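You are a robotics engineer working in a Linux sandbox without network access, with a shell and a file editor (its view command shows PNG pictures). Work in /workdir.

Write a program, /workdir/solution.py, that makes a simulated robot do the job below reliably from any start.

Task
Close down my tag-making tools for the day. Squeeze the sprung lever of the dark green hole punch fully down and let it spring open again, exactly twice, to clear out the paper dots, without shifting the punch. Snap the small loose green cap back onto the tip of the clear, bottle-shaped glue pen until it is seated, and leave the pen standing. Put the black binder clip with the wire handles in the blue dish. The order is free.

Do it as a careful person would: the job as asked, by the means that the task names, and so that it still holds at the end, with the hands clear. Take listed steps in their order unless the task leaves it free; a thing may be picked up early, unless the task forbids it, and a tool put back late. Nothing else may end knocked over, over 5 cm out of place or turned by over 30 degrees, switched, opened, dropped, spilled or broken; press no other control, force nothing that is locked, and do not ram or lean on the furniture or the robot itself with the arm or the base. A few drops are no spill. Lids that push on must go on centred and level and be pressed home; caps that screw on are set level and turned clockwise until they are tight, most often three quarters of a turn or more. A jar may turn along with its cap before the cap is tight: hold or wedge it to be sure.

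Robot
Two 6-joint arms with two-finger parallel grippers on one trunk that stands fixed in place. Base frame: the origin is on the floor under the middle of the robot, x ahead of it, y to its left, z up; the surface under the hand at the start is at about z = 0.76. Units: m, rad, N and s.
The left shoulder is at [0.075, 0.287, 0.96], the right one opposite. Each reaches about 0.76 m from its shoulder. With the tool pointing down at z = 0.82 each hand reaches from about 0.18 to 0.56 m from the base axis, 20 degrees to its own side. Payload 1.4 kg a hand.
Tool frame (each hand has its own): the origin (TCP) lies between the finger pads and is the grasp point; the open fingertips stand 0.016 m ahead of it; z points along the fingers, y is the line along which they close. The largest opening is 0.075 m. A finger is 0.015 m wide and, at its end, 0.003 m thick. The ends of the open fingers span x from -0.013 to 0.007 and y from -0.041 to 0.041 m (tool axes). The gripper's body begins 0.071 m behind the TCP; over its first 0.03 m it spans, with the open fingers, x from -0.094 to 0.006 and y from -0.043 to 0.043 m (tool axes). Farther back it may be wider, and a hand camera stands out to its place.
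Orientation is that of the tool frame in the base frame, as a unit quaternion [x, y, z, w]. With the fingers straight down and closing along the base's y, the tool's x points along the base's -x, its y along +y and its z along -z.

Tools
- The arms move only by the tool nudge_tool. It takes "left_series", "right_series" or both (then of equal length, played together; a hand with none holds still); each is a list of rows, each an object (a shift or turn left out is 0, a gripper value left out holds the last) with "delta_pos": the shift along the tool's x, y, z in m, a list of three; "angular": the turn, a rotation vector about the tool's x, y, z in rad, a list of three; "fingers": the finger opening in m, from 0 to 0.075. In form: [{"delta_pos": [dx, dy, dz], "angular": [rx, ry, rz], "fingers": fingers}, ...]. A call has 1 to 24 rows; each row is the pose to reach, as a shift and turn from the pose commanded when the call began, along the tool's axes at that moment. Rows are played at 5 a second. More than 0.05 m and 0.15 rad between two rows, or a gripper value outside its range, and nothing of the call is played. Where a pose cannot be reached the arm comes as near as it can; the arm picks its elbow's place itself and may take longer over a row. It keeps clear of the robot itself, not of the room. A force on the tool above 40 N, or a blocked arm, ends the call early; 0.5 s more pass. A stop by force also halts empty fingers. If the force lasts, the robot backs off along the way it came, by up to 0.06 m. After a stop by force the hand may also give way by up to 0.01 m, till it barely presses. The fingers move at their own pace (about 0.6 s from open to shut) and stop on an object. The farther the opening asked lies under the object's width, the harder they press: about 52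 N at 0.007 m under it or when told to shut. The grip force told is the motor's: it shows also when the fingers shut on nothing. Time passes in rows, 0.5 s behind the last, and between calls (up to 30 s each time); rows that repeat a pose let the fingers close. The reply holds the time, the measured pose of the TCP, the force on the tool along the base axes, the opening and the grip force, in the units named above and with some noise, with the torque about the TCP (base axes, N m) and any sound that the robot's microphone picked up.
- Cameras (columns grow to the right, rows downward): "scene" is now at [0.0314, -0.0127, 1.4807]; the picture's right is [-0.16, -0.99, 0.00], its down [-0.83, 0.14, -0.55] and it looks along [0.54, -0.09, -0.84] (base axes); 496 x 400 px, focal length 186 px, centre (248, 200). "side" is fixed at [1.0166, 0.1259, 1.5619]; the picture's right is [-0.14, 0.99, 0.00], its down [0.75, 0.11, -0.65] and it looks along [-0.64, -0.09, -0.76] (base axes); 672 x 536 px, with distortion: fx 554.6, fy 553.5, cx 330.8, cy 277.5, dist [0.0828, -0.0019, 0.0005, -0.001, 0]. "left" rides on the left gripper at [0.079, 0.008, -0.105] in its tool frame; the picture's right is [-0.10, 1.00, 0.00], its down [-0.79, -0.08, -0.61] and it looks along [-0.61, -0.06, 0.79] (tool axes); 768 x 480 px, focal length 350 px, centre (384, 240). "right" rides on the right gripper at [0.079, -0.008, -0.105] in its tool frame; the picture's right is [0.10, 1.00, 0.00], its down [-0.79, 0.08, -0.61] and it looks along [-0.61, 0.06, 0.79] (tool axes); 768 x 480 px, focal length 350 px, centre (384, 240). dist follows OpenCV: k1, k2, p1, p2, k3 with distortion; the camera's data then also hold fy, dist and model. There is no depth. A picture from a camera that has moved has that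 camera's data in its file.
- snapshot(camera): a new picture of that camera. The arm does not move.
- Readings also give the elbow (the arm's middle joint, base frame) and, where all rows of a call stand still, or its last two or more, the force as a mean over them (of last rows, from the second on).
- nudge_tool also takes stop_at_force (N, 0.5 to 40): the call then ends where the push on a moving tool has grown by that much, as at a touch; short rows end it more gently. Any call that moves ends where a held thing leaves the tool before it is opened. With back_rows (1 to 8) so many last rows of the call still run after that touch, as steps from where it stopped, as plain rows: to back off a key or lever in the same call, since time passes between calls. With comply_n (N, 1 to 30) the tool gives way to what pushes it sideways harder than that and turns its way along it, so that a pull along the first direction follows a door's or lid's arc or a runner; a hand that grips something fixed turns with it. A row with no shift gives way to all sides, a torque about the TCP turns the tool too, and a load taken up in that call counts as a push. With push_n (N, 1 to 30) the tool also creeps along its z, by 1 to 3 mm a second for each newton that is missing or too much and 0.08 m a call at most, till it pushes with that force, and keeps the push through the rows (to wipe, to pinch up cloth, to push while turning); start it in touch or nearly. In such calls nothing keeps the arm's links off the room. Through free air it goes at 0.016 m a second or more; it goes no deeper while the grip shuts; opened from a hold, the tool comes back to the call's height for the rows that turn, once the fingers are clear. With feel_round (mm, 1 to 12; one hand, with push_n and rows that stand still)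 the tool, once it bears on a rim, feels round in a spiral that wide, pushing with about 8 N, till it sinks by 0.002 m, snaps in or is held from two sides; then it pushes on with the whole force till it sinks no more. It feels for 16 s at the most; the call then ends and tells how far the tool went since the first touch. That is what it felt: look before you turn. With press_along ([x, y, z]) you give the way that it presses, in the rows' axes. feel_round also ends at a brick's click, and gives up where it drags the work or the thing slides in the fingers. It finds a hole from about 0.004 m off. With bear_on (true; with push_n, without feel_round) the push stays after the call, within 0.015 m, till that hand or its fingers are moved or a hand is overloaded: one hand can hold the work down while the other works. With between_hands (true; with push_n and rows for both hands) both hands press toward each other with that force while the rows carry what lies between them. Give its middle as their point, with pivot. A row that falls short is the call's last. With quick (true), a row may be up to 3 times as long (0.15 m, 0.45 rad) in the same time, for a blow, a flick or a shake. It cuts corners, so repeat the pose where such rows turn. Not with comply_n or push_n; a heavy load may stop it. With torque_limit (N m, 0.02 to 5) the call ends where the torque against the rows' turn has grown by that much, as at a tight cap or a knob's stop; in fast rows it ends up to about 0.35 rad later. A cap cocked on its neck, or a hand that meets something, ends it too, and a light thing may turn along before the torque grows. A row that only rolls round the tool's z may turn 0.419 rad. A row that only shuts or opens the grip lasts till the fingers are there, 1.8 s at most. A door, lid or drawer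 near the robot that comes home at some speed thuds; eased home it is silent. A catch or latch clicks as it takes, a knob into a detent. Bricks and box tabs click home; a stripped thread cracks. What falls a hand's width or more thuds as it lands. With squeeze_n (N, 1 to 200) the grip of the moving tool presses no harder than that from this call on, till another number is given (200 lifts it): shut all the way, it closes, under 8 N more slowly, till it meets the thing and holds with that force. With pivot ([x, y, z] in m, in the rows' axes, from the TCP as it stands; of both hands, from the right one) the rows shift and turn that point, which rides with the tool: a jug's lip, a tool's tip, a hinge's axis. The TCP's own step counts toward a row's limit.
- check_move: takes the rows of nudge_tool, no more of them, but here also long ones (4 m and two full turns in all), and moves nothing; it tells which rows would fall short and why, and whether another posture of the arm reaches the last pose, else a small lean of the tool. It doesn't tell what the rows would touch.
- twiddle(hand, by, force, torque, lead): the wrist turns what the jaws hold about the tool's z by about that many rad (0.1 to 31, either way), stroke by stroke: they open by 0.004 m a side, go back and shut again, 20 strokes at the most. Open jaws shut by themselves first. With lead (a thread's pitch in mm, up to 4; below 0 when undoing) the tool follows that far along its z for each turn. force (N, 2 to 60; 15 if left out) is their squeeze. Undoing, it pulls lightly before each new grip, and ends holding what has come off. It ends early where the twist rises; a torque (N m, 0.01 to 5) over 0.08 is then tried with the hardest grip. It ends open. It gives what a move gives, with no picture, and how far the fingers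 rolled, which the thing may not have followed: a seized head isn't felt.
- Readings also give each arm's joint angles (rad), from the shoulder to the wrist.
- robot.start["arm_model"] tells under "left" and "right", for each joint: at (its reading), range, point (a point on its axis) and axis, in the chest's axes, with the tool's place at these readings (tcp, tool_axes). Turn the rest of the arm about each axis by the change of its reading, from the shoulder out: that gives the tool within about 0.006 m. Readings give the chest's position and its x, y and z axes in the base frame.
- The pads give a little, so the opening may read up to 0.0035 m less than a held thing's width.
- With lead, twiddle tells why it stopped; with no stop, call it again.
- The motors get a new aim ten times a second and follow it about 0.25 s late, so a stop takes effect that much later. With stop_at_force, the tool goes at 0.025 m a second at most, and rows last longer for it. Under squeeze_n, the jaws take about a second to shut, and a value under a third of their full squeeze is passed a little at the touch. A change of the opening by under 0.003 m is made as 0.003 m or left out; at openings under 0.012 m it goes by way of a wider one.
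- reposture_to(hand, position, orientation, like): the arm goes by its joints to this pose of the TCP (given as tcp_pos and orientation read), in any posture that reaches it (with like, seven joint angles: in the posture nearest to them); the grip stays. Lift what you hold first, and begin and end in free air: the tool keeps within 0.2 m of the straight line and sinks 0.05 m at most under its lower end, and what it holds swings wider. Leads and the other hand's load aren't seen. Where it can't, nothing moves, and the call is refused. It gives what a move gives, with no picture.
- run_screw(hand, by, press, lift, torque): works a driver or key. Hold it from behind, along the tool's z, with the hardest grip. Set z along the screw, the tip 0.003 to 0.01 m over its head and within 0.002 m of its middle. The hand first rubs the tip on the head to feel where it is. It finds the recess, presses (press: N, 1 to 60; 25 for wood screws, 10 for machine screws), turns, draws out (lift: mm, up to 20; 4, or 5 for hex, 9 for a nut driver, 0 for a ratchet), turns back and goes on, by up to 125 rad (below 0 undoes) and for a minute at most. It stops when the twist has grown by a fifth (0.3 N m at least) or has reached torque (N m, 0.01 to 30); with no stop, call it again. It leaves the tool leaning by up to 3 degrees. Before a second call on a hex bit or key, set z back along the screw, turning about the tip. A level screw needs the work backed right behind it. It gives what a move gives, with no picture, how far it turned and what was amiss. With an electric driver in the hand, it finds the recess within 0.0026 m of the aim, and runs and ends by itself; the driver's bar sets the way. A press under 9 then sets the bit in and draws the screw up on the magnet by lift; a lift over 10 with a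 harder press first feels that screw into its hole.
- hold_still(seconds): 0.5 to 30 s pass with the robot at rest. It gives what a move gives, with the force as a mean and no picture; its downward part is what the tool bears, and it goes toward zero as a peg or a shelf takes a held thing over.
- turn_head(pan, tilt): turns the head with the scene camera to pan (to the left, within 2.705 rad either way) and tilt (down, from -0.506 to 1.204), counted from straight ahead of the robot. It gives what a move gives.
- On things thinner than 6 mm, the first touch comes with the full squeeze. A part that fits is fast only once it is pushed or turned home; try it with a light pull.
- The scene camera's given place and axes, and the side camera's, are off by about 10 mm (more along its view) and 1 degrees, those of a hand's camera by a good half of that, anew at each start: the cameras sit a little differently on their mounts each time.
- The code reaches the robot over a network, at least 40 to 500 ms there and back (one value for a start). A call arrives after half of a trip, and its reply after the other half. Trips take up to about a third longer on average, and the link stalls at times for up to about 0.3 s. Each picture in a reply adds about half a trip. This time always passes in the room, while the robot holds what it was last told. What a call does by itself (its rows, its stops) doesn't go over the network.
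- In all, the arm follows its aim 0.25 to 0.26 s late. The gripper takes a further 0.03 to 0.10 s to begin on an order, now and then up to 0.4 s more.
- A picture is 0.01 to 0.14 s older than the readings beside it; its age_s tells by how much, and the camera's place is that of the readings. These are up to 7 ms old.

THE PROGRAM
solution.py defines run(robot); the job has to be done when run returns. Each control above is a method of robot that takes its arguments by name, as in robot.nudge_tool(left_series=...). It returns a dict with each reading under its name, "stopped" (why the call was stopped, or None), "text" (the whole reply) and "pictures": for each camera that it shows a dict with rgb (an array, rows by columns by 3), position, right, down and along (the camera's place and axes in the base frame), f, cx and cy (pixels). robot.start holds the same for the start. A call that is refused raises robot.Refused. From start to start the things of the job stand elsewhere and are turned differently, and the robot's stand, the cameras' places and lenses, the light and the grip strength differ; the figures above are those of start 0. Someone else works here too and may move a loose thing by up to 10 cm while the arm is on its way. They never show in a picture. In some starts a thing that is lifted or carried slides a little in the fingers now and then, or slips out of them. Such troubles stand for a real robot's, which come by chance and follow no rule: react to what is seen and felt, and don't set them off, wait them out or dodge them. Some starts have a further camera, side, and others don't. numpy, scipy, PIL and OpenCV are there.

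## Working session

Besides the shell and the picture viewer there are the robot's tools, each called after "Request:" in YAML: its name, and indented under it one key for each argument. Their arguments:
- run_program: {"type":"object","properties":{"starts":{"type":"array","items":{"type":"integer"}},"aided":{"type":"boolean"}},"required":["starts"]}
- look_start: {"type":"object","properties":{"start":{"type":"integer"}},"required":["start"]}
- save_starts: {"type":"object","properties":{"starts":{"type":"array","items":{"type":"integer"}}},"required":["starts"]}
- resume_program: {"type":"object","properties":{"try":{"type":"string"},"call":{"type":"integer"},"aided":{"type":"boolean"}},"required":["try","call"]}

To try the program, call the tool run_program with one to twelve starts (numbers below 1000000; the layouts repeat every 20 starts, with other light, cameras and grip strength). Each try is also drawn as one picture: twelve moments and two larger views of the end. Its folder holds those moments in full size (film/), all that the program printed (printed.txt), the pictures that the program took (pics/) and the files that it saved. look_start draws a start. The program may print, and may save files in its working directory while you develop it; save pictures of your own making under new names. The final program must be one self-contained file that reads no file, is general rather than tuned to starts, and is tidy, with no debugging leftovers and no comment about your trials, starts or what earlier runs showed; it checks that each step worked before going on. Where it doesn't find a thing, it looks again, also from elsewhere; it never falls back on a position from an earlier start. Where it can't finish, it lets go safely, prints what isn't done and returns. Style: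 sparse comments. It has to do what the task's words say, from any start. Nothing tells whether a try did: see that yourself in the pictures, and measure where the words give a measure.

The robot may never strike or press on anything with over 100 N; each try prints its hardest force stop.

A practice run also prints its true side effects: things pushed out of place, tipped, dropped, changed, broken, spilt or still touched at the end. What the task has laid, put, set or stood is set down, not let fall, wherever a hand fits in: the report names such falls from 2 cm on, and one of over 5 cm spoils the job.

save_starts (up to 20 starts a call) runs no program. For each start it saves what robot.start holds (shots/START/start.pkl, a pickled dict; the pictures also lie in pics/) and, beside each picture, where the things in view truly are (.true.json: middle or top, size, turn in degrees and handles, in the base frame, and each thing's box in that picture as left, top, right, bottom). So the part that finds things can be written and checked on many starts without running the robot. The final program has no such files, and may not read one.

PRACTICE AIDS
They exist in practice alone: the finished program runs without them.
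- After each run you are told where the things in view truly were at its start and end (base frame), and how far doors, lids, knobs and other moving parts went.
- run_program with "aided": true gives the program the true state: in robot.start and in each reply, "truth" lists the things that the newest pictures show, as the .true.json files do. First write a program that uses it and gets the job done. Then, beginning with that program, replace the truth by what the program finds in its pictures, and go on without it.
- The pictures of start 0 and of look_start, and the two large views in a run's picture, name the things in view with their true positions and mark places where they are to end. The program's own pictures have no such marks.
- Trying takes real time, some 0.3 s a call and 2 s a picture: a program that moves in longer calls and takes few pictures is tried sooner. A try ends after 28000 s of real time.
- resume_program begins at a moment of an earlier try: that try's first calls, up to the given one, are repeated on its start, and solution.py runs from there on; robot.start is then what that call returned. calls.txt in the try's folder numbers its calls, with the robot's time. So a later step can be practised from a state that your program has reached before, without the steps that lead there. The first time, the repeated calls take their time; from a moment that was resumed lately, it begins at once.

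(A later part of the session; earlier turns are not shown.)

```bash
cd /workdir && wc -l src/*.py && cat src/e_job.py
```

```text
  156 src/a_geom.py
  330 src/b_calib.py
  198 src/c_things.py
  251 src/d_arm.py
  694 src/e_job.py
 1629 total
# ---------------------------------------------------------------- the job

# Where a hand looks from: heading towards the other arm, radius, height, lean, twist.
SWEEP = [(0.75, 0.27, 0.23, 0.0, 0.0), (1.0, 0.33, 0.2, 0.15, -0.45), (0.95, 0.46, 0.19, 0.45, 0.1),
         (0.6, 0.47, 0.19, 0.5, 0.5), (0.5, 0.36, 0.21, 0.15, 0.55), (0.3, 0.38, 0.22, 0.3, -0.1),
         (0.25, 0.5, 0.19, 0.5, -0.3), (-0.1, 0.47, 0.2, 0.4, 0.3)]
TWISTS = (0, -0.3, 0.3, -0.6, 0.6, -0.9, 0.9, -1.25, 1.25)
PINCH = 0.0055
TRAVEL = np.radians(22)


@lru_cache
def skin(width):
    """Points on and in the fingers, and on and in the rest of a hand."""
    t = np.linspace(0, 1, 8)[:, None, None]
    i, j = np.triu_indices(8, 1)
    parts = [(part[i] + t * (part[j] - part[i])).reshape(-1, 3) for part in gripper(width)]
    return np.vstack(parts[:2]), np.vstack(parts[2:])


def lean_of(R):
    return np.arctan2(-R[2, 0], -R[2, 2])


class Job:
    def __init__(self, robot):
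        self.rig = Rig(robot)
        self.arms = list(self.rig.arms.values())
        self.places, self.last, self.trusted = {}, {}, set()
        self.carried, self.shifted, self.strokes = None, False, 0

    # ------------------------------------------------------------ looking

    def sweep(self, arm):
        self.take_up(arm)
        views = []
        for inward, radius, height, lean, twist in SWEEP:
            heading = -arm.side * inward
            R = attitude(heading - arm.side * twist, lean)
            arm.travel(spot(arm.foot + radius * flat(heading), height), R)
            views.append(self.rig.look(arm))
        return views

    def survey(self):
        survey = self.rig.survey
        for arm in self.arms:
            self.sweep(arm)
            survey.measure_tips(arm.hand, arm.read("width"))
        survey.polish()
        for view in survey.views:
            self.rig.mask(view)
        note("links", [v.links for v in survey.views], [b.tips is not None for b in survey.bodies.values()])  #D
        for thing in (CAP, PEN, PUNCH, CLIP, DISH):
            self.spot_in(thing, survey.views)

    def surveyed(self):
        return any(view.pinned for view in self.rig.survey.views)

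    def forget(self, thing):
        self.places = {shape: place for shape, place in self.places.items() if shape.name != thing.name}
        self.trusted &= set(self.places)

    def spot_in(self, thing, views):
        """Finds a thing in these views, however it lies."""
        self.forget(thing)
        found = [(*shape.find(views), shape) for shape in SHAPES if shape.name == thing.name]
        score, place, shape = max(found, key=lambda f: f[0] * (f[1] is not None))
        note("find", thing.name, SHAPES.index(shape), [round(f[0], 2) for f in found], place)  #D
        if place is None:
            return False
        self.places[shape] = self.last[thing.name] = pen_axis(views, place)[0] if shape is PEN else place
        return True

    def view_of(self, arm, place, height=0.0, twist=0.0):
        """A picture of a place, from above everything."""
        heading = arm.heading(place)
        target = spot(arm.foot + np.clip(arm.distance(place), 0.26, 0.85) * flat(heading), height)
        for turned in heading + twist * np.array([1, 0.5, 0]):
            for slant, back in ((0.6, 0.3), (0.75, 0.33), (0.9, 0.38), (1.05, 0.46), (0.42, 0.3), (0.2, 0.3)):
                R = attitude(turned, slant - 0.37)
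                p = target - (back - height) * (flat(turned) * np.sin(slant) - UP * np.cos(slant)) - R @ arm.body.lens
                p[2] = max(p[2], HIGH + 0.018)
                if arm.reaches(p, R):
                    self.take_up(arm).travel(p, R)
                    return self.rig.look(arm)
        raise Trouble("a place is out of the hand's sight")

    def handiest(self, place):
        """The arm to look at a place with: the one that is at work, if it holds something."""
        return min(self.arms, key=lambda arm: abs(arm.distance(place) - 0.45) - bool(arm.held))

    def take_up(self, arm):
        self.rig.other(arm).park()
        return arm

    def seek(self, thing):
        """Looks for a thing round its last place, then all over the table."""
        last = self.last.get(thing.name, np.array([0.45, 0, 0]))
        arm = self.handiest(last)
        views = [self.view_of(arm, last + shift * flat(arm.heading(last)), twist=twist)
                 for shift, twist in ((0, -0.6), (-0.06, 0), (0.04, 0.6))]
        for further in ([arm] if arm.held else [arm, self.rig.other(arm)]) + [None]:
            if self.spot_in(thing, views):
                return
            if further:
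                views += self.sweep(further)
        raise Trouble(f"the {thing.name} is nowhere to be seen")

    def shape_of(self, thing):
        """The shape that a thing has as it lies now."""
        if not any(shape.name == thing.name for shape in self.places):
            self.seek(thing)
        return next(shape for shape in self.places if shape.name == thing.name)

    def place_of(self, thing):
        shape = self.shape_of(thing)
        return self.places[shape]

    def still_there(self, shape, view):
        """False if the picture shows that a thing has left its place."""
        last = self.places[shape]
        before, seen = shape.judge([view], last)
        if shape in self.trusted or seen < 0.1:
            note("  BLIND", shape.name)  #D
            return True
        place = shape.fit([view], last)
        score = shape.judge([view], place)[0]
        note("  check", shape.name, round(score, 2), round(seen, 2), ((place - last) * 1000).round(1), round(before, 2))  #D
        return score > 0.8 * shape.enough and (shape.alike(place, last) or before > 0.75 * score)

    def has_moved(self, shape):
        """Finds a thing anew after a doubtful picture. If it has stayed put, such pictures no longer count."""
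        before = self.places[shape]
        self.seek(shape)
        if shape in self.places and shape.alike(self.places[shape], before):
            self.trusted.add(shape)
            return False
        return True

    def expect(self, shape, arm):
        """A picture that shows a thing in its place."""
        view = self.rig.look(arm)
        if not self.still_there(shape, view):
            self.has_moved(shape)
            raise Again(f"the {shape.name} did not show in its place")
        return view

    def mind_pen(self, arm, p):
        """Makes sure of the pen's place before the hand comes down near it."""
        if PEN in self.places and norm(self.places[PEN][:2] - p[:2]) < 0.24:
            if not self.still_there(PEN, self.view_of(arm, self.places[PEN])) and self.has_moved(PEN):
                raise Again("the glue pen was moved")
        self.take_up(arm)

    # ------------------------------------------------------------ planning

    def room(self, arm, poses, width, spare):
        """How near the hand, with its camera's line of sight, comes to the table and to other things."""
        fingers, rest = skin(width)
        whole = np.vstack([rest, fingers, np.linspace(arm.body.lens, TIP, 12), arm.cargo])
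        least = 1.0
        for p, R, *_ in poses:
            points = p + whole @ R.T
            least = min(least, points[:len(rest), 2].min() - TABLE)
            for shape, place in self.places.items():
                near = points[:len(rest)] if shape is spare else points
                for along, radius, height in shape.bulk:
                    out = np.linalg.norm(near[:, :2] - place[:2] - along * flat(place[2])[:2], axis=1) - radius
                    least = min(least, np.hypot(np.maximum(out, 0), np.maximum(near[:, 2] - TABLE - height, 0)).min())
        return least

    def stance(self, arm, options, width, spare, limit=np.inf, force=5):
        """Of (cost, p, R, ...) poses, the cheapest that the hand can come down to."""
        best = None
        for cost, p, R, *more in sorted(options, key=lambda option: option[0]):
            if cost >= limit:
                break
            room = self.room(arm, [(p, R)], width, spare)
            if room < 0.005 or cost + 60 * max(0.025 - room, 0) >= limit:
                continue
            q, miss = arm.joints(p, R, 0.06)
            if miss > 5e-4 or not arm.reaches(p + 0.02 * UP, R):
                continue
            cost += 0.6 * (not arm.reaches(p + 0.015 * flat(arm.heading(p)), R))
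            room = min(room, self.room(arm, map(arm.body.tool, arm.ascent(q)), width, spare))
            cost += 60 * max(0.025 - room, 0)
            if room > 0.005 and cost < limit and self.take_up(arm).allowed(q, force):
                best, limit = (cost, p, R, *more), cost
        return best

    @staticmethod
    def twists(arm, target, lean, point, twists=TWISTS):
        """Poses of one lean that bring a point of the tool to the target."""
        for twist in twists:
            R = attitude(arm.heading(target) + twist, lean)
            yield 0.6 * abs(twist), target - R @ point, R

    def free_spots(self, near, distances, radius):
        """Bare bits of table round a place, clear of all things that aren't at that place."""
        ring = radius * np.vstack([CIRCLE, CIRCLE / 2])
        others = [(spot(place) + along * flat(place[2]), size) for shape, place in self.places.items()
                  for along, size, _ in shape.bulk if norm(place[:2] - near[:2]) > 0.01]
        for distance in distances:
            for angle in np.arange(12 if distance else 1) * np.pi / 6:
                p = spot(near) + distance * flat(angle)
                if all(norm(p - middle) > size + radius for middle, size in others):
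                    if any(view.bareness(p + ring) > 0.9 for view in self.rig.survey.views):
                        yield p

    # ------------------------------------------------------------ taking up and putting back

    def lift(self, arm, shape, cargo):
        """Takes note of what the shut fingers hold, as points in the tool frame, and raises it."""
        p, R = arm.pose()
        arm.held, arm.cargo, self.carried = arm.read("width"), cargo, (arm, shape, p, R)
        self.forget(shape)
        arm.move(p + 0.03 * UP, R, pace=0.015)

    def set_down(self, arm, p, R):
        """Puts what the hand holds on the table, with the tool above p."""
        p = spot(p, 0.0005 - (arm.cargo @ R[2]).min())
        arm.travel(p + 0.025 * UP, R)
        arm.move(p + 0.004 * UP, R, pace=0.008)
        arm.settle(p, R, aside=0.003, tries=5)
        self.last[self.carried[1].name], self.carried = p, None
        arm.release(arm.held + 0.02)
        arm.move(p + 0.03 * UP, R, pace=0.012)
        arm.rise()

    def clear_hands(self):
        """Puts back what is still held; what was lost will be sought under the hand."""
        if self.carried:
            arm, shape, p, R = self.carried
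            try:
                if arm.held:
                    self.set_down(arm, p, R)
            finally:
                if self.carried and not arm.held:
                    self.last[shape.name], self.carried = arm.pose(TIP)[0], None

    # ------------------------------------------------------------ the cap

    def plan_cap(self, cap, spare):
        pen = spot(self.places[PEN], COLLAR + PINCH)
        best = (np.inf, None, None)
        for lean in (0.42, 0.32, 0.52, 0.2, 0.62, 0.72, 0.8):
            for arm in self.arms:
                cost = 2.5 * abs(lean - 0.4) + 2 * max(arm.distance(cap), arm.distance(pen))
                pick = self.stance(arm, self.twists(arm, cap, lean, TIP), 0.035, spare, best[0] - cost)
                put = pick and self.stance(arm, self.twists(arm, pen, lean, TIP), 0.035, PEN, best[0] - cost - pick[0], 20)
                if put:
                    best = (cost + pick[0] + put[0], arm, pick[2])
        if best[1] is None:
            raise Trouble("no hand can bring the cap to the pen")
        note("plan cap", best[0], best[1].hand, best[2][:, 2])  #D
        return best[1:]

    def close_in(self, arm, shape, R, height):
        """Comes down over the cap, looking at it again and again, and shuts the fingers at this height."""
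        self.mind_pen(arm, self.places[shape])
        arm.travel(spot(self.places[shape], height + 0.07) - R @ TIP, R, 0.035)
        views = []
        for above in (0.07, 0.025, 0.004):
            arm.move(spot(self.places[shape], height + above) - R @ TIP, R, pace=0.012)
            views.append(self.expect(shape, arm))
            self.places[shape] = shape.fit(views, self.places[shape])
        arm.settle(spot(self.places[shape], height), R, TIP)
        if not 0.007 < arm.grip() < 0.017:
            self.miss(arm, shape, 0.035)

    def miss(self, arm, shape, width):
        arm.fingers(width)
        arm.rise(pace=0.015)
        self.forget(shape)
        raise Again(f"the fingers missed the {shape.name}")

    def held_cap(self, arm, view, rim, axes):
        """Where the cap's rim is in the tool frame; None if it doesn't show as it should."""
        p, R = arm.body.holder(view)
        patch = Patch(view, CAP, p + R @ rim, R @ axes)
        across = np.cross([0, 1, 0], rim - arm.body.lens)
        steps = np.c_[[0, 1, 0], across / norm(across)]

        def score(shift):
            return patch.score(p + R @ (rim + steps @ shift), R @ axes)[0]

        still = np.zeros(2)
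        shift = climb(score, still, np.full(2, 0.002))
        note("  held", round(score(shift), 2), (shift * 1000).round(1), arm.read("width"), round(score(still), 2))  #D
        if score(shift) < 0.5:
            return None
        doubtful = score(shift) < 0.8 and score(still) > 0.7 * score(shift)
        return rim if doubtful else rim + steps @ shift

    def pick_cap(self, shape):
        base = shape.points[:, 2].min()
        arm, R = self.plan_cap(spot(self.places[shape], base + PINCH), PEN if shape is CAP_ON_PEN else CAP)
        self.close_in(arm, shape, R, base + PINCH)
        p, R = arm.pose()
        rim = self.held_cap(arm, self.rig.look(arm), R.T @ (spot(self.places[shape], base) - p) * [1, 0, 1], R.T)
        if rim is None:
            self.miss(arm, shape, 0.035)
        self.rig.snapped = False
        self.lift(arm, shape, rim + CAP.points @ R)
        return arm, rim, R.T

    def aim_cap(self, arm, rim, axes, R):
        """Lines the cap up over the nozzle by sight. Gives the rim and the pen's axis as the arm reckons it."""
        pen, axis, first = self.places[PEN], spot(self.places[PEN]), rim
        for _ in range(3):
            arm.settle(axis + (NOZZLE + 0.006) * UP, R, rim, up=0.002)
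            view = self.rig.look(arm)
            rim = self.held_cap(arm, view, rim, axes)
            if rim is not None:
                arm.cargo = rim + CAP.points @ axes.T
            if rim is None or norm(rim - first) > 0.004:
                raise Again("the cap slid in the fingers")
< truncated lines 325-408 >
            if self.rig.snapped:
                self.places[CAP_ON_PEN] = self.last[CAP.name] = self.places[PEN]
                self.carried = None
                arm.release(0.04)
                p, R = arm.pose()
                arm.move(p + 0.04 * UP, R, pace=0.012)
                return arm.rise()
        raise Again("the cap did not snap on")

    def stand_cap(self):
        """Stands the lying cap on its rim, or else lays it so that this can be done next."""
        cap = self.places[LYING_CAP]
        wide, ahead = TWISTS + (-1.6, 1.6, -1.95, 1.95), TWISTS[:3]
        ways = [(np.pi, 0.8, -0.42, wide), (np.pi, 0.7, -0.5, wide), (0, -0.45, 0.8, wide)]
        ways += [(end, lean, lean, twists) for lean in (0.4, 0.15, 0.65) for end, twists in ((np.pi, ahead), (0, wide[-2:]))]
        for (end, before, after, twists), arm in product(ways, sorted(self.arms, key=lambda arm: arm.distance(cap))):
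            R = attitude(cap[2] + end, before)
            if not self.stance(arm, [(0, spot(cap, 0.0045) - R @ TIP, R)], 0.035, LYING_CAP):
                continue
            options = [(cost + 5 * norm(free - spot(cap)), p, R2) for free in self.free_spots(cap, (0, 0.05, 0.1, 0.15), 0.025)
                       for cost, p, R2 in self.twists(arm, free + 0.006 * UP, after, TIP, twists)
                       if before != after or 0.38 < arm.distance(free) < 0.5]
            put = self.stance(arm, options, 0.035, LYING_CAP)
            if put:
                note("plan stand", arm.hand, end, before, after, put[0], put[1])  #D
                self.close_in(arm, LYING_CAP, R, 0.0045)
                (p, R), (origin, axes) = arm.pose(), Shape.pose(self.places[LYING_CAP])
                self.lift(arm, LYING_CAP, (origin + LYING_CAP.points @ axes.T - p) @ R)
                return self.set_down(arm, *put[1:])
        raise Trouble("the cap lies where no hand can stand it up")

    def pen_capped(self):
        """Whether the cap has snapped and shows on the pen, which may have shifted under it."""
        if not (self.rig.snapped and CAP_ON_PEN in self.places):
            return False
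        last = self.places[CAP_ON_PEN]
        view = self.view_of(self.handiest(last), last, COLLAR)
        place = CAP_ON_PEN.fit([view], last, 0.005)
        score, seen = CAP_ON_PEN.judge([view], place)
        note("  capped", round(score, 2), round(seen, 2), ((place - last) * 1000).round(1))  #D
        if score > 0.55 and seen > 0.5:
            self.places[CAP_ON_PEN] = place
        else:
            self.seek(CAP)
        if CAP_ON_PEN in self.places:
            self.places[PEN] = self.places[CAP_ON_PEN]
        return CAP_ON_PEN in self.places

    # ------------------------------------------------------------ the clip

    def plan_clip(self, arm, limit=np.inf):
        """How to take the clip by its two ends, best with the lean that it takes to reach the dish."""
        clip, options = self.places[CLIP], []
        needed = np.interp(arm.distance(self.places[DISH]), (0.47, 0.66), (0, 0.8))
        leans = (0.45, 0.35, 0.2, 0.05, -0.15, -0.35, 0.55, 0.65, 0.75, 0.82)
        for end, skew, lean, bank in product((0, np.pi), np.arange(-5, 6) * 0.15, leans, (0, -0.1, 0.1, -0.2, 0.2)):
            heading = clip[2] + end + skew
            twist = abs(wrap(heading - arm.heading(clip)))
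            if twist < 2.1:
                R = turn(bank * flat(heading)) @ attitude(heading, lean)
                target = spot(clip, 0.006 + 0.016 * abs(bank)) - 0.001 * flat(clip[2])
                cost = 2 * abs(skew) + 2 * skew ** 2 + 4 * abs(bank) + abs(lean - 0.45) + 2 * max(needed - lean, 0)
                options.append((cost + 0.2 * twist, target - R @ TIP, R))
        return self.stance(arm, options, 0.055, CLIP, limit)

    def shift_pen(self, taker):
        """Sets the pen a little aside by its cap, once, to make room for the hand that takes the clip."""
        if CAP_ON_PEN not in self.places or self.shifted:
            raise Trouble("no hand can get at the clip")
        pen, clip, best = self.places[PEN], spot(self.places[CLIP]), (np.inf, None)
        arm, R = self.plan_cap(spot(pen, COLLAR + PINCH), PEN)
        for free in sorted(self.free_spots(pen, [0.036], 0.018), key=lambda free: -norm(free - clip))[:4]:
            self.places[PEN] = free * [1, 1, 0]
            pick = arm.reaches(free + COLLAR * UP - R @ TIP, R) and self.plan_clip(taker, best[0])
            best = (pick[0], free - spot(pen)) if pick else best
        self.places[PEN], shift = pen, best[1]
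        if shift is None:
            raise Trouble("no hand can get at the clip")
        note("plan shift", arm.hand, best)  #D
        self.close_in(arm, CAP_ON_PEN, R, COLLAR + PINCH)
        p, R = arm.pose()
        self.shifted = True
        arm.move(p + 0.01 * UP, R, pace=0.005)
        arm.move(p + shift + 0.008 * UP, R, pace=0.008)
        arm.settle(p + shift + 0.003 * UP, R, aside=0.002, up=0.002, tries=4)
        arm.settle(p + shift, R, aside=0.002, tries=4)
        self.places[PEN] = self.places[CAP_ON_PEN] = self.places[CAP_ON_PEN] + (arm.pose()[0] - p) * [1, 1, 0]
        arm.fingers(0.04)
        arm.move(p + shift + 0.04 * UP, R, pace=0.012)
        arm.rise()

    def plan_drop(self, arm, middle, lean):
        """A pose that holds the clip, whose middle is given in the tool frame, on the dish's floor."""
        dish, options = spot(self.places[DISH]), []
        for short in (0, 0.008, 0.016):
            for new in np.clip(lean + np.arange(-1, 9) * 0.15, -0.2, 0.82):
                for cost, p, R in self.twists(arm, dish - short * flat(arm.heading(dish)), new, middle):
                    points = p + arm.cargo @ R.T - dish
                    out = np.linalg.norm(points[:, :2], axis=1)
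                    floor = np.interp(out, (0.022, 0.036, 0.046, 0.054), (0.004, 0.01, 0.021, 0.033))
                    options.append((cost + 1.5 * abs(new - lean) + 40 * short, p + UP * np.max(floor - points[:, 2]), R))
        return self.stance(arm, options, 0.045, DISH)

    def pick_clip(self, arm, p, R):
        """Takes up the clip, and gives its middle in the tool frame."""
        self.mind_pen(arm, p)
        arm.travel(p + 0.07 * UP, R, 0.055)
        for above in (0.07, 0.025):
            arm.move(p + above * UP, R)
            self.expect(CLIP, arm)
        arm.settle(p + 0.025 * UP, R, aside=0.002, up=0.005)
        arm.move(p + 0.003 * UP, R, pace=0.01)
        arm.settle(p, R, aside=0.0015, up=0.0015)
        width = arm.grip()
        note("  clip width", width)  #D
        if not 0.026 < width < 0.04:
            self.miss(arm, CLIP, 0.055)
        (p, R), clip = arm.pose(), self.places[CLIP]
        body = R.T @ (spot(clip) - p) * [1, 0, 1]
        heading = np.arctan2(-R[0, 1], R[1, 1])
        axes = R.T @ turn(UP * (heading + np.pi * (np.cos(heading - clip[2]) < 0)))
        self.lift(arm, CLIP, body + np.vstack([CLIP.points, block(6, 12, 42, 7, 9)]) @ axes.T)
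        return body + axes @ (0.008, 0, 0)

    def carry(self, arm, p, R):
        """Carries low over the table where the way is clear, else high."""
        here, facing = arm.pose()
        path = arm.line(np.r_[here[:2], max(here[2], p[2])], facing, arm.q())
        path += arm.line(p, R, path[-1])
        poses = [arm.body.tool(q) for q in path]
        if all(pose[0][2] > p[2] - 0.002 for pose in poses) and self.room(arm, poses, 0.035, DISH) > 0.025:
            note("  low")  #D
            if arm.follow(path, pace=0.025):
                raise Again(f"the {arm.hand} arm was stopped on its way")
        else:
            arm.travel(p, R)

    def stow_clip(self):
        dish, _ = self.place_of(DISH), self.place_of(CLIP)
        if self.clip_stowed():
            return None
        arm = min(self.arms, key=lambda arm: arm.distance(dish))
        pick = self.plan_clip(arm)
        if pick is None:
            return self.shift_pen(arm)
        note("plan clip", pick[0], pick[2][:, 2])  #D
        middle = self.pick_clip(arm, *pick[1:])
        for _ in range(3):
            drop = self.plan_drop(arm, middle, lean_of(pick[2]))
            if drop is None:
                raise Trouble("the dish is out of reach")
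            _, p, R = drop
            note("plan drop", drop[0], R[:, 2], p - spot(self.places[DISH]))  #D
            self.carry(arm, p + 0.044 * UP, R)
            if self.still_there(DISH, self.rig.look(arm)):
                arm.settle(p + 0.04 * UP, R, aside=0.004, up=0.006, tries=3)
                arm.move(p + 0.004 * UP, R, pace=0.012)
                arm.settle(p, R, aside=0.003, up=0.002, tries=3)
                note("  clip width", arm.read("width"))  #D
                if self.still_there(DISH, self.rig.look(arm)):
                    self.last[CLIP.name], self.carried = self.places[DISH], None
                    arm.release(0.045)
                    arm.move(p + 0.05 * UP, R, pace=0.015)
                    return arm.rise()
            self.seek(DISH)
        raise Trouble("the dish is not where it was seen")

    def clip_stowed(self):
        dish = self.place_of(DISH)
        if CLIP in self.places:
            return norm(self.places[CLIP][:2] - dish[:2]) < 0.035
        arm = self.handiest(dish)
        view = self.view_of(arm, dish)
        if not self.still_there(DISH, view):
            self.seek(DISH)
            dish = self.places[DISH]
            view = self.view_of(self.handiest(dish), dish)
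        inside, outline = (cv2.convexHull(np.round(view.project(spot(dish) + points)).astype(np.int32))
                           for points in (lathe((33, 52)), CLIP.points))
        mask = cv2.fillConvexPoly(np.zeros_like(view.clear), inside, 255) & view.clear
        black = np.sum(view.paints["black"][mask > 0] > 127) / cv2.contourArea(outline)
        note("  black in dish", round(black, 2))  #D
        return black > 0.25

    # ------------------------------------------------------------ the punch

    def paddle(self, angle):
        """The point of the lever that the fingers press, with the lever turned down by this angle."""
        p, R = Shape.pose(self.places[PUNCH])
        return p + R @ ([-0.036, 0, 0.034] + turn([0, angle, 0]) @ [0.078, 0, 0.0266])

    def lever_angle(self, arm):
        p, R = Shape.pose(self.places[PUNCH])
        x, _, z = R.T @ (arm.pose(TOE)[0] - p) - [-0.036, 0, 0.034]
        return np.arctan2(0.0266, 0.078) - np.arctan2(z, x)

    def plan_punch(self):
        self.place_of(PUNCH)
        target, best = self.paddle(TRAVEL), None
        for arm in sorted(self.arms, key=lambda arm: arm.distance(target)):
            options = [(cost + 2 * abs(lean - 0.3) + 3 * arm.distance(target), p, R, arm)
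                       for lean in (0.3, 0.15, 0, 0.45, 0.6) for cost, p, R in self.twists(arm, target, lean, TOE)]
            best = self.stance(arm, options, 0.03, PUNCH, best[0] if best else np.inf, 42) or best
        if best is None:
            raise Trouble("no hand can get at the punch")
        note("plan punch", best[0], best[3].hand, best[2][:, 2])  #D
        return best[3], best[2]

    def stroke(self, arm, R):
        """Presses the lever to its stop and lets it up again; tells whether it was fully down."""
        def aim(angle, force):
            return arm.bearing(arm.body.joints(self.paddle(angle) - R @ TOE, R, arm.q())[0], force, TOE)

        arm.fingers(0.0)
        arm.settle(self.paddle(0) + 0.003 * UP, R, TOE, 0.0012, 0.002)
        most = min(29, 20 * LEAD / arm.apart(aim(TRAVEL, 20), aim(TRAVEL, 0)))
        angle, force, full, shares = 0.0, 0.0, 0, [0.8, 0.6, 0.4, 0.2, 0]
        for _ in range(20):
            stood, ahead = arm.q(), np.clip(TRAVEL + 0.02 - angle, 0, 0.035)
            full += force + 2.5 > most
            stopped = arm.glide([aim(angle + ahead, min(force + 2.5, most))])
            if stopped or self.lever_angle(arm) < angle - 0.1:
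                arm.aim, arm.unsure, shares = stood, True, []  # the robot now aims at where the hand stood
                break
            angle, force = self.lever_angle(arm), arm.push(TOE)
            note("  lever", np.degrees(angle).round(1), round(force, 1), arm.read("force"), ((arm.pose(TOE)[0] - self.paddle(angle)) * 1000).round(1), round(arm.apart(arm.aim, arm.q()), 3), round(most, 1))  #D
            if full == 2 or arm.read("force")[2] > 35 or (angle > 0.5 * TRAVEL and force < 6):
                break
        arm.glide([aim(share * min(angle, TRAVEL), share * 0.75 * force) for share in shares] + [aim(-0.05, 0)], 0.012)
        arm.move(self.paddle(0) + 0.02 * UP - R @ TOE, R, pace=0.012)
        return force > 15 and angle > TRAVEL - (0.12 if force > 27 else 0.02)

    def work_punch(self):
        arm, R = self.plan_punch()
        self.mind_pen(arm, self.places[PUNCH])
        arm.travel(self.paddle(0) + 0.06 * UP - R @ TOE, R, 0.05)
        self.expect(PUNCH, arm)
        arm.move(self.paddle(0) + 0.016 * UP - R @ TOE, R, pace=0.012)
        while self.strokes < 2:
            self.expect(PUNCH, arm)
            if not self.stroke(arm, R):
                self.forget(PUNCH)
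                raise Again("the lever did not go fully down")
            self.strokes += 1
            if arm.unsure:
                break
            arm.fingers(0.05)
        arm.rise()

    def punched(self):
        return self.strokes == 2

    # ------------------------------------------------------------ the whole

    def attempt(self, step, done):
        """Works at a step till it is seen to be done; gives what is amiss if it is not."""
        amiss = "it did not work out"
        for tries_left in range(6, -1, -1):
            try:
                self.clear_hands()
                if done():
                    return None
                if tries_left:
                    step()
            except Again as trouble:
                note("AGAIN", trouble)  #D
                amiss = str(trouble)
            except Exception as trouble:
                note("TROUBLE", trouble, "" if isinstance(trouble, Trouble) else _tb.format_exc())  #D
                return str(trouble) or repr(trouble)
        return amiss

    def withdraw(self):
        for move in [self.clear_hands] + [arm.park for arm in self.arms]:
            try:
                move()
            except Exception as trouble:
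                print(f"The hands may not be clear: {trouble}.")


def run(robot):
    job = Job(robot)
    steps = {"capping the glue pen": (job.cap_pen, job.pen_capped),
             "putting the clip in the dish": (job.stow_clip, job.clip_stowed),
             "working the punch twice": (job.work_punch, job.punched)}
    amiss = dict.fromkeys(steps, job.attempt(job.survey, job.surveyed))
    if job.surveyed():
        for _ in range(2):
            amiss = {name: job.attempt(*step) for name, step in steps.items()}
    job.withdraw()
    for name, why in amiss.items():
        if why:
            print(f"Not done: {name} ({why}).")
```

```bash
cd /workdir && cat src/d_arm.py && cat build.sh && cat dev/rec.py && cat sumry.py
```

```text
# ---------------------------------------------------------------- motion

GAINS = np.array([80.0, 77.0, 80.0, 19.5, 10.0, 10.0])
LAG = np.array([0.003, 0.013, 0.006, 0.006, 0.005, 0.005])
LEAD = 0.138  # with its aim any farther from the hand, the robot takes the arm to be blocked
OPEN = 0.075
HIGH = TABLE + 0.155
TIP = np.array([0.003, 0, 0.0158])
TOE = np.array([0.0073, 0, 0.0158])  # the corner of the fingertips that is lowest when they lean


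class Arm:
    """Moves one arm by true poses."""

    def __init__(self, rig, hand):
        self.rig, self.hand = rig, hand
        self.body = rig.survey.bodies[hand]
        self.chain = self.body.chain
        self.foot = self.chain.points[0]
        self.side = np.sign(self.foot[1])
        self.aim, self.unsure = self.q(), False
        self.held, self.cargo = 0.0, np.zeros((0, 3))

    def read(self, name):
        return self.rig.state[f"{self.hand}_{name}"]

    def q(self):
        return np.array(self.read("joint angles"))[self.chain.used]

    def pose(self, point=(0, 0, 0)):
        return self.body.tool(self.q(), point)[:2]

    def apart(self, q1, q2):
        return norm(self.chain.pose(q1)[0] - self.chain.pose(q2)[0])

    def heading(self, p):
        return np.arctan2(p[1] - self.foot[1], p[0] - self.foot[0])

    def distance(self, p):
        return norm(p[:2] - self.foot[:2])

    def joints(self, p, R, margin=0.02):
        seed = np.r_[self.heading(p), 0.6, 1.3, 0.8, 1.57, 0] * [self.chain.axes[0, 2], 1, 1, 1, 1, 1]
        return self.body.joints(p, R, seed, margin)

    def reaches(self, p, R):
        lens, lean = p + R @ self.body.lens, R[:, 2] @ flat(self.heading(p))
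        if self.distance(p) < 0.2 + 0.1 * lean or (lens[0] < 0.195 and abs(lens[1]) < 0.22 and lens[2] < 0.97):
            return False
        return self.joints(p, R, 0.06)[1] < 5e-4

    def parts(self, q, width):
        """The convex parts of the hand and the forearm, in the room."""
        p, R, _ = self.body.tool(q)
        points = self.chain.frames(q)[2]
        cube = block(40, -40, 40, -40, 40)
        forearm = [np.vstack([points[i] + cube, points[i + 1] + cube]) for i in (2, 3, 4)]
        return [p + part @ R.T for part in gripper(width)] + forearm

    def series(self, aims, fingers=None):
        """Joint aims as rows for the robot, counted from the present aim."""
        p0, R0 = self.chain.pose(self.aim)
        grip = {} if fingers is None else {"fingers": float(fingers)}
        return {self.hand + "_series": [{"delta_pos": (R0.T @ (p - p0)).tolist(), "angular": turn_of(R0.T @ R).tolist(), **grip}
                                        for p, R in map(self.chain.pose, aims)]}

    def allowed(self, q, force):
        """Whether the robot would let the arm come down to q and press there with this force."""
        top = ([q] + self.ascent(q))[-1]
        aims = [*np.linspace(self.aim, top, 7)[1:], q, self.bearing(q, force, TIP)]
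        text = self.rig.call("check_move", **self.series(aims))["text"]
        return str(len(aims)) not in text.partition("fall short: row")[2].partition("(")[0]

    def play(self, aims, fingers=None, **options):
        """Plays a list of joint aims, and tells whether they were stopped."""
        for first in range(0, len(aims), 24):
            lead, part = self.aim - self.q(), aims[first:first + 24]
            reply = self.rig.call("nudge_tool", **self.series(part, fingers), **options)
            stopped = reply["stopped"] or "out of reach" in reply["text"]
            self.aim = part[-1]
            if stopped:
                self.rig.call("hold_still", seconds=1.0)
                self.aim, self.unsure = self.q() + lead * (not reply["stopped"]), True
            if self.read("width") < 0.4 * self.held:
                self.held, self.cargo = 0.0, np.zeros((0, 3))
                raise Again("it slipped out of the fingers")
            if stopped:
                return True
        return False

    def glide(self, goals, pace=0.04, fingers=None):
        """Goes through joint aims, in rows no longer than the pace."""
        aims, low, high = [self.aim], self.chain.limits[:, 0] + 0.01, self.chain.limits[:, 1] - 0.01
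        for goal in goals:
            start, goal = aims[-1], np.clip(goal, low, high)
            count = int(np.abs(goal - start).max() / 0.1) + 1
            while True:
                steps = np.linspace(start, goal, count + 1)
                poses = [self.chain.pose(q) for q in steps]
                gaps = [pose_gap(*a, *b) for a, b in zip(poses, poses[1:])]
                if all(norm(gap[:3]) < pace and norm(gap[3:]) < 0.12 for gap in gaps):
                    break
                count += 1
            aims += list(steps[1:])
        return self.play(aims[1:] + aims[-1:], fingers)

    def line(self, p, R, q):
        """Joint angles along the straight line from the pose at q."""
        p0, R0, _ = self.body.tool(q)
        swing = turn_of(R @ R0.T)
        count = int(np.ceil(max(norm(p - p0) / 0.03, norm(swing) / 0.1, 1)))
        path = []
        for t in np.arange(1, count + 1) / count:
            q = self.body.joints(p0 + t * (p - p0), turn(t * swing) @ R0, q, 0.02)[0]
            path.append(q)
        return path

    def follow(self, path, **options):
        """Goes along joint angles through free air; tells whether it failed to."""
        aims = [q + LAG * np.clip((q - before) / 0.006, -1, 1) for before, q in zip([self.q()] + path, path)]
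        stopped = self.glide(aims, **options)
        if self.apart(self.aim, self.q()) > 0.04:
            note("ASTRAY", self.apart(self.aim, self.q()))  #D
            self.aim, self.unsure, stopped = self.q(), True, True
        return stopped

    def move(self, p, R, **options):
        return self.follow(self.line(p, R, self.q()), **options)

    def ascent(self, q):
        """Joint angles straight up from q, till the whole hand is above the things on the table."""
        p, R, _ = self.body.tool(q)
        lowest = p[2] + (np.vstack(gripper(OPEN)) @ R[2]).min()
        return self.line(p + UP * (HIGH - lowest), R, q) if lowest < HIGH - 0.003 else []

    def rise(self, **options):
        """Goes straight up; after a stop, the aim is taken anew from where the arm hangs freely."""
        for _ in range(3):
            path = self.ascent(self.q())
            if path:
                self.follow(path, **options)
            if not self.unsure:
                return
            self.rig.call("hold_still", seconds=1.0)
            self.aim, self.unsure = self.q(), False

    def travel(self, p, R, fingers=OPEN):
        """Goes up, over and down to a pose."""
        self.rise()
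        goal = self.joints(p, R)[0]
        path = self.ascent(goal)[::-1] + [goal]
        if self.follow(path[:1], fingers=None if self.held else fingers) or (path[1:] and self.follow(path[1:])):
            raise Again(f"the {self.hand} arm was stopped on its way")

    def park(self):
        p = np.array([0.25, 0.48 * self.side, 0.99])
        if norm(self.pose()[0] - p) > 0.03:
            self.travel(p, attitude(self.heading(p), 0.1))

    def fingers(self, width):
        self.play([self.aim] * 4, width)

    def grip(self):
        """Shuts the fingers softly, then firmly, and gives their opening."""
        for squeeze in (15, 200):
            self.play([self.aim] * 4, 0.0, squeeze_n=squeeze)
        return self.read("width")

    def release(self, width):
        self.held, self.cargo = 0.0, np.zeros((0, 3))
        self.fingers(width)

    def correction(self, gap, J):
        """The small turn of the joints that makes up a gap in the pose, best of all in its position."""
        weight = 1 / np.repeat([0.0003, 0.02], 3)
        A = J * weight[:, None]
        return np.linalg.solve(A.T @ A + np.diag(1e6 / np.array([10, 10, 2, 10, 10, 5]) ** 2), A.T @ (gap * weight))

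    def creep(self, p, R, point):
        """One small step of a point of the tool towards p, against the joints' friction."""
        q = self.q()
        now, R0, J = self.body.tool(q, point)
        step = self.correction(pose_gap(p, R, now, R0), J)
        lead = self.aim - q + 0.7 * step
        if abs(step[1]) > 0.002:
            lead[1] += np.sign(step[1]) * max(0.008 - np.sign(step[1]) * (self.aim - q)[1], 0)
        most = 0.02 + LAG + np.abs(step)
        self.glide([q + np.clip(lead, -most, most)])

    def settle(self, p, R, point=(0, 0, 0), aside=0.0008, up=0.001, tries=12):
        """Brings a point of the tool to p, and tells whether it got there."""
        for n in range(tries + 1):
            gap, ease = pose_gap(p, R, *self.pose(point)), 1 + 0.6 * n / tries
            if norm(gap[:2]) < aside * ease and abs(gap[2]) < up * ease and norm(gap[3:]) < 0.03 + 0.003 * n:
                note("  settle", n, (gap * 1000).round(1))  #D
                return True
            if n < tries:
                self.creep(p, R, point)
        note("  UNSETTLED", (gap * 1000).round(1))  #D
        if norm(gap[:3]) > 0.02:
            self.unsure = True
            raise Again(f"the {self.hand} hand could not get to its place")
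        return False

    def bearing(self, q, force, point):
        """The aim at which the arm, standing at q, presses a point of the tool down with this force."""
        return q - force * self.body.tool(q, point)[2][2] / GAINS

    def push(self, point):
        """The force with which the joints press a point of the tool down."""
        q = self.q()
        lever = self.body.tool(q, point)[2][2]
        return -(GAINS * (self.aim - q)) @ lever / (lever @ lever)


class Rig:
    """The robot, its two arms and all that its cameras have seen."""

    def __init__(self, robot):
        self.robot, self.state = robot, robot.start
        self.survey = Survey(robot.start)
        self.arms = {hand: Arm(self, hand) for hand in HANDS}
        self.snapped = False

    def call(self, name, **arguments):
        try:
            reply = getattr(self.robot, name)(**arguments)
        except self.robot.Refused as refusal:
            raise Trouble(f"a move was refused ({refusal})") from None
        if "left_tcp_pos" in reply:
            self.state = reply
        self.snapped |= any(line.startswith("heard") and "snap" in line for line in reply["text"].splitlines())
        return reply

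    def other(self, arm):
        return self.arms[HANDS[arm.hand == "left"]]

    def look(self, arm):
        picture = self.call("snapshot", camera=arm.hand)["pictures"][arm.hand]
        view = self.survey.add(picture, arm.hand, arm.q())
        other = self.other(arm)
        view.width, view.beside = arm.read("width"), other.parts(other.q(), other.read("width"))
        view.call = len(_LOG) - 1  #D
        self.mask(view)
        return view

    def mask(self, view):
        p, R = self.survey.bodies[view.hand].holder(view)
        view.hide([p + part @ R.T for part in gripper(view.width)[:3]] + view.beside)


#!/bin/bash
# ./build.sh final | ./build.sh [extra files]
cd /workdir
if [ "$1" = final ]; then cat src/*.py | grep -v '#D$' > solution.py; else cat src/*.py "$@" > solution.py; fi
python3 -m py_compile solution.py


# ---- development wrapper
import pickle as _pk, time as _time, traceback as _tb
np.set_printoptions(precision=4, suppress=True, linewidth=200)
_LOG = []
def note(*a):
    with open('notes.txt', 'a') as f: print(f'[{len(_LOG)-1}]', *a, file=f)
def extra(r): return [x for x in r['text'].split('\n') if not x.startswith(('t:', 'left_', 'right_', 'chest', 'head', 'left joints', 'right joints', 'taken', 'stops so far'))]
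class _Rec:
    def __init__(s, r): s.r = r; s.start = r.start; s.Refused = r.Refused; _LOG.append(('start', {}, r.start))
    def __getattr__(s, n):
        def f(**kw):
            r = getattr(s.r, n)(**kw); _LOG.append((n, kw, r))
            if extra(r) and 'every row' not in r['text']: note('REPLY', extra(r))
            if n == 'snapshot' and r.get('truth'):
                note('  TRUE', {t['name'][:6]: (t.get('middle') or t.get('centre'), t.get('size'), t.get('yaw')) for t in r['truth'] if t['name'] in ('glue pen', 'cap of the glue pen', 'binder clip')})
            return r
        return f
_run = run
def run(robot):
    try: _run(_Rec(robot))
    except Exception: note(_tb.format_exc()); print('CRASH', _tb.format_exc()[-300:])
    finally: _pk.dump(_LOG, open('log.pkl', 'wb'))
import sys,glob,re
for d in sorted(glob.glob(f'runs/{sys.argv[1]}_start*'),key=lambda d:int(d.split('start')[1])):
    L=open(d+'/notes.txt').read().splitlines();o=[];lev=None
    for i,l in enumerate(L):
        n,t=(l.split('] ',1)+[''])[:2] if l.startswith('[') else ('',l)
        t=re.sub(r'\s+',' ',t.strip());n=n[1:]
        if t.startswith('lever'):
            if i+1==len(L) or not('lever' in L[i+1] or 'thud' in L[i+1]): o.append('L'+'/'.join(t.split()[1:3]))
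            continue
        if t.startswith(('settle','press','RIM','TRUE','lower','off')) : continue
        if t.startswith('links'):
            k=eval(t[6:].split(']')[0]+']');t=f'minlink {min(k)} '+('' if 'False' not in t else 'NOTIPS')
        elif t.startswith('find'):
            t=re.sub(r'np.float\d+\((.*?)\)',r'\1',t)
            m=re.match(r'find (.*?) (\d) \[(.*?)\] (.*)',t);t=('' if int(n)<40 else f'@{n} ')+f"{m[1].split()[-1]}:{m[3]}"+('' if int(n)<40 and m[4]!='None' else m[4])
        elif t.startswith('check'):
            m=re.match(r'check (.*?) ([\d.]+) ([\d.]+) \[(.*)\]',t);v=[float(x) for x in m[4].split()]
            if float(m[2])>(0.55 if 'pen' in m[1] else 0.65) and max(abs(v[0]),abs(v[1]))<3.5 and float(m[3])>0.4: continue
            t=f'@{n} '+t
        elif t.startswith('held'):
            m=re.match(r'held ([\d.]+) \[(.*)\] (.*)',t);v=[float(x) for x in m[2].split()]
            if float(m[1])>0.75 and max(map(abs,v))<1.3: continue
            t=f'@{n} '+t
        elif t.startswith('axis'):
            if float(t.split()[1])>0.36: continue
        elif t.startswith('clip width'):
            if abs(float(t.split()[-1])-0.031)<0.0016: continue
        elif t.startswith('black'): t='blk'+t.split()[-1]
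        elif t.startswith('plan'): t=t.split('[')[0][5:14]+(' R' if 'right' in t else '')
        elif 'snap' in t and 'REPLY' in t: t='snap@'+L[i+1].split()[2]
        elif t=="REPLY ['heard: thud']" and 'lever' in L[i+1]: t='T'
        else: t=f'@{n} '+t
        o.append(t.strip()[:220])
    print(d.split('/')[1],'|'.join(o)[:2500])
```

```bash
cd /workdir && sed -n 312,420p src/e_job.py
```

```text
            view = self.rig.look(arm)
            rim = self.held_cap(arm, view, rim, axes)
            if rim is not None:
                arm.cargo = rim + CAP.points @ axes.T
            if rim is None or norm(rim - first) > 0.004:
                raise Again("the cap slid in the fingers")
            seen, plain = pen_axis([view], pen)
            note("  axis", round(plain, 2), (seen - pen) * 1000)  #D
            if plain < 0.28 or norm(seen - pen) > 0.004:
                return rim, None
            p, held = arm.body.holder(view)
            side = R[:, 1]
            off = (spot(seen) - p - held @ rim) @ side
            axis += side * ((arm.pose(rim)[0] - axis) @ side + off)
            note("  off", round(off * 1000, 1))  #D
            if abs(off) < 0.001:
                break
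        return rim, axis

    def lower_cap(self, arm, rim, R, axis):
        """Lowers the cap over the nozzle; False if its rim stays on the nozzle's tip."""
        arm.settle(axis + (NOZZLE + 0.004) * UP, R, rim, 0.0007, 0.002)
        stuck = 0
        for _ in range(25):
            off = arm.pose(rim)[0] - axis
            note("  lower", (off * 1000).round(1), ((arm.aim - arm.q()) * 1000).round(1))  #D
            if off[2] < COLLAR + 0.004:
                return True
            stuck = stuck + 1 if (arm.aim - arm.q())[1] > 0.03 else 0
            if stuck > 2:
                break
            waiting = off[2] > NOZZLE + 0.002 and norm(off[:2]) > 0.0013
            arm.creep(axis + (off[2] - 0.003 * (not waiting)) * UP, R, rim)
        return off[2] < NOZZLE - 0.005

    def press_cap(self, arm, rim, axis):
        """Presses straight down till the cap snaps."""
        q0, lead, trim = arm.q(), 0.5 * (arm.aim - arm.q()), np.zeros(6)
        J = arm.body.tool(q0, rim)[2]
        q0 = q0 + arm.correction(np.r_[axis + COLLAR * UP - arm.pose(rim)[0], 0, 0, 0], J)

        def lean_on(force):
            arm.glide([arm.bearing(q0, force, rim) + lead + trim])
            off = arm.pose(rim)[0] - axis
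            note("  press", round(force, 1), (off * 1000).round(1), arm.read("force"), round(arm.push(rim), 1), ((arm.q() - q0) * 1000).round(1))  #D
            trim[:] += 0.6 * arm.correction(np.r_[-off[:2], 0, 0, 0, 0], J)
            return norm(off[:2]) < 0.007 and off[2] > COLLAR - 0.004 - 0.0003 * force

        force, steady = 0.0, True
        while steady and not self.rig.snapped and force < 19:
            force += 1.5
            steady = lean_on(force)
        if self.rig.snapped:
            lean_on(force + 2)
        arm.glide(np.linspace(arm.aim, arm.q(), 6)[1:])
        note("  press eased", ((arm.pose(rim)[0] - axis) * 1000).round(1), arm.read("force"))  #D

    def seat_cap(self, arm, rim, axes):
        """One try at bringing the held cap onto the pen."""
        pen = self.places[PEN]
        put = self.stance(arm, self.twists(arm, spot(pen, COLLAR), lean_of(axes.T), rim), 0.035, PEN, force=18)
        if put is None:
            raise Again("this hand cannot bring the cap to the pen")
        R = put[2]
        arm.travel(spot(pen, 0.145) - R @ rim, R)
        arm.move(spot(pen, 0.122) - R @ rim, R, pace=0.012)
        rim, axis = self.aim_cap(arm, rim, axes, R)
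        if axis is None:
            return self.seek(PEN)
        for out in (0, -0.0025, 0.0025, -0.005, 0.005):
            shifted = axis + out * np.cross(R[:, 1], UP)
            lowered = self.lower_cap(arm, rim, R, shifted)
            if lowered:
                self.press_cap(arm, rim, shifted)
            if self.rig.snapped:
                return None
            note("NOSNAP" if lowered else "BLOCKED", out)  #D
            arm.move(shifted + (NOZZLE + 0.008) * UP - R @ rim, R, pace=0.008)
            if lowered:
                break
        return self.seek(PEN)

    def cap_pen(self):
        self.place_of(PEN)
        shape = self.shape_of(CAP)
        if shape is LYING_CAP:
            return self.stand_cap()
        arm, rim, axes = self.pick_cap(shape)
        for _ in range(3):
            self.seat_cap(arm, rim, axes)
            if self.rig.snapped:
                self.places[CAP_ON_PEN] = self.last[CAP.name] = self.places[PEN]
                self.carried = None
                arm.release(0.04)
                p, R = arm.pose()
                arm.move(p + 0.04 * UP, R, pace=0.012)
                return arm.rise()
        raise Again("the cap did not snap on")

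    def stand_cap(self):
        """Stands the lying cap on its rim, or else lays it so that this can be done next."""
        cap = self.places[LYING_CAP]
        wide, ahead = TWISTS + (-1.6, 1.6, -1.95, 1.95), TWISTS[:3]
        ways = [(np.pi, 0.8, -0.42, wide), (np.pi, 0.7, -0.5, wide), (0, -0.45, 0.8, wide)]
        ways += [(end, lean, lean, twists) for lean in (0.4, 0.15, 0.65) for end, twists in ((np.pi, ahead), (0, wide[-2:]))]
        for (end, before, after, twists), arm in product(ways, sorted(self.arms, key=lambda arm: arm.distance(cap))):
            R = attitude(cap[2] + end, before)
            if not self.stance(arm, [(0, spot(cap, 0.0045) - R @ TIP, R)], 0.035, LYING_CAP):
                continue
```

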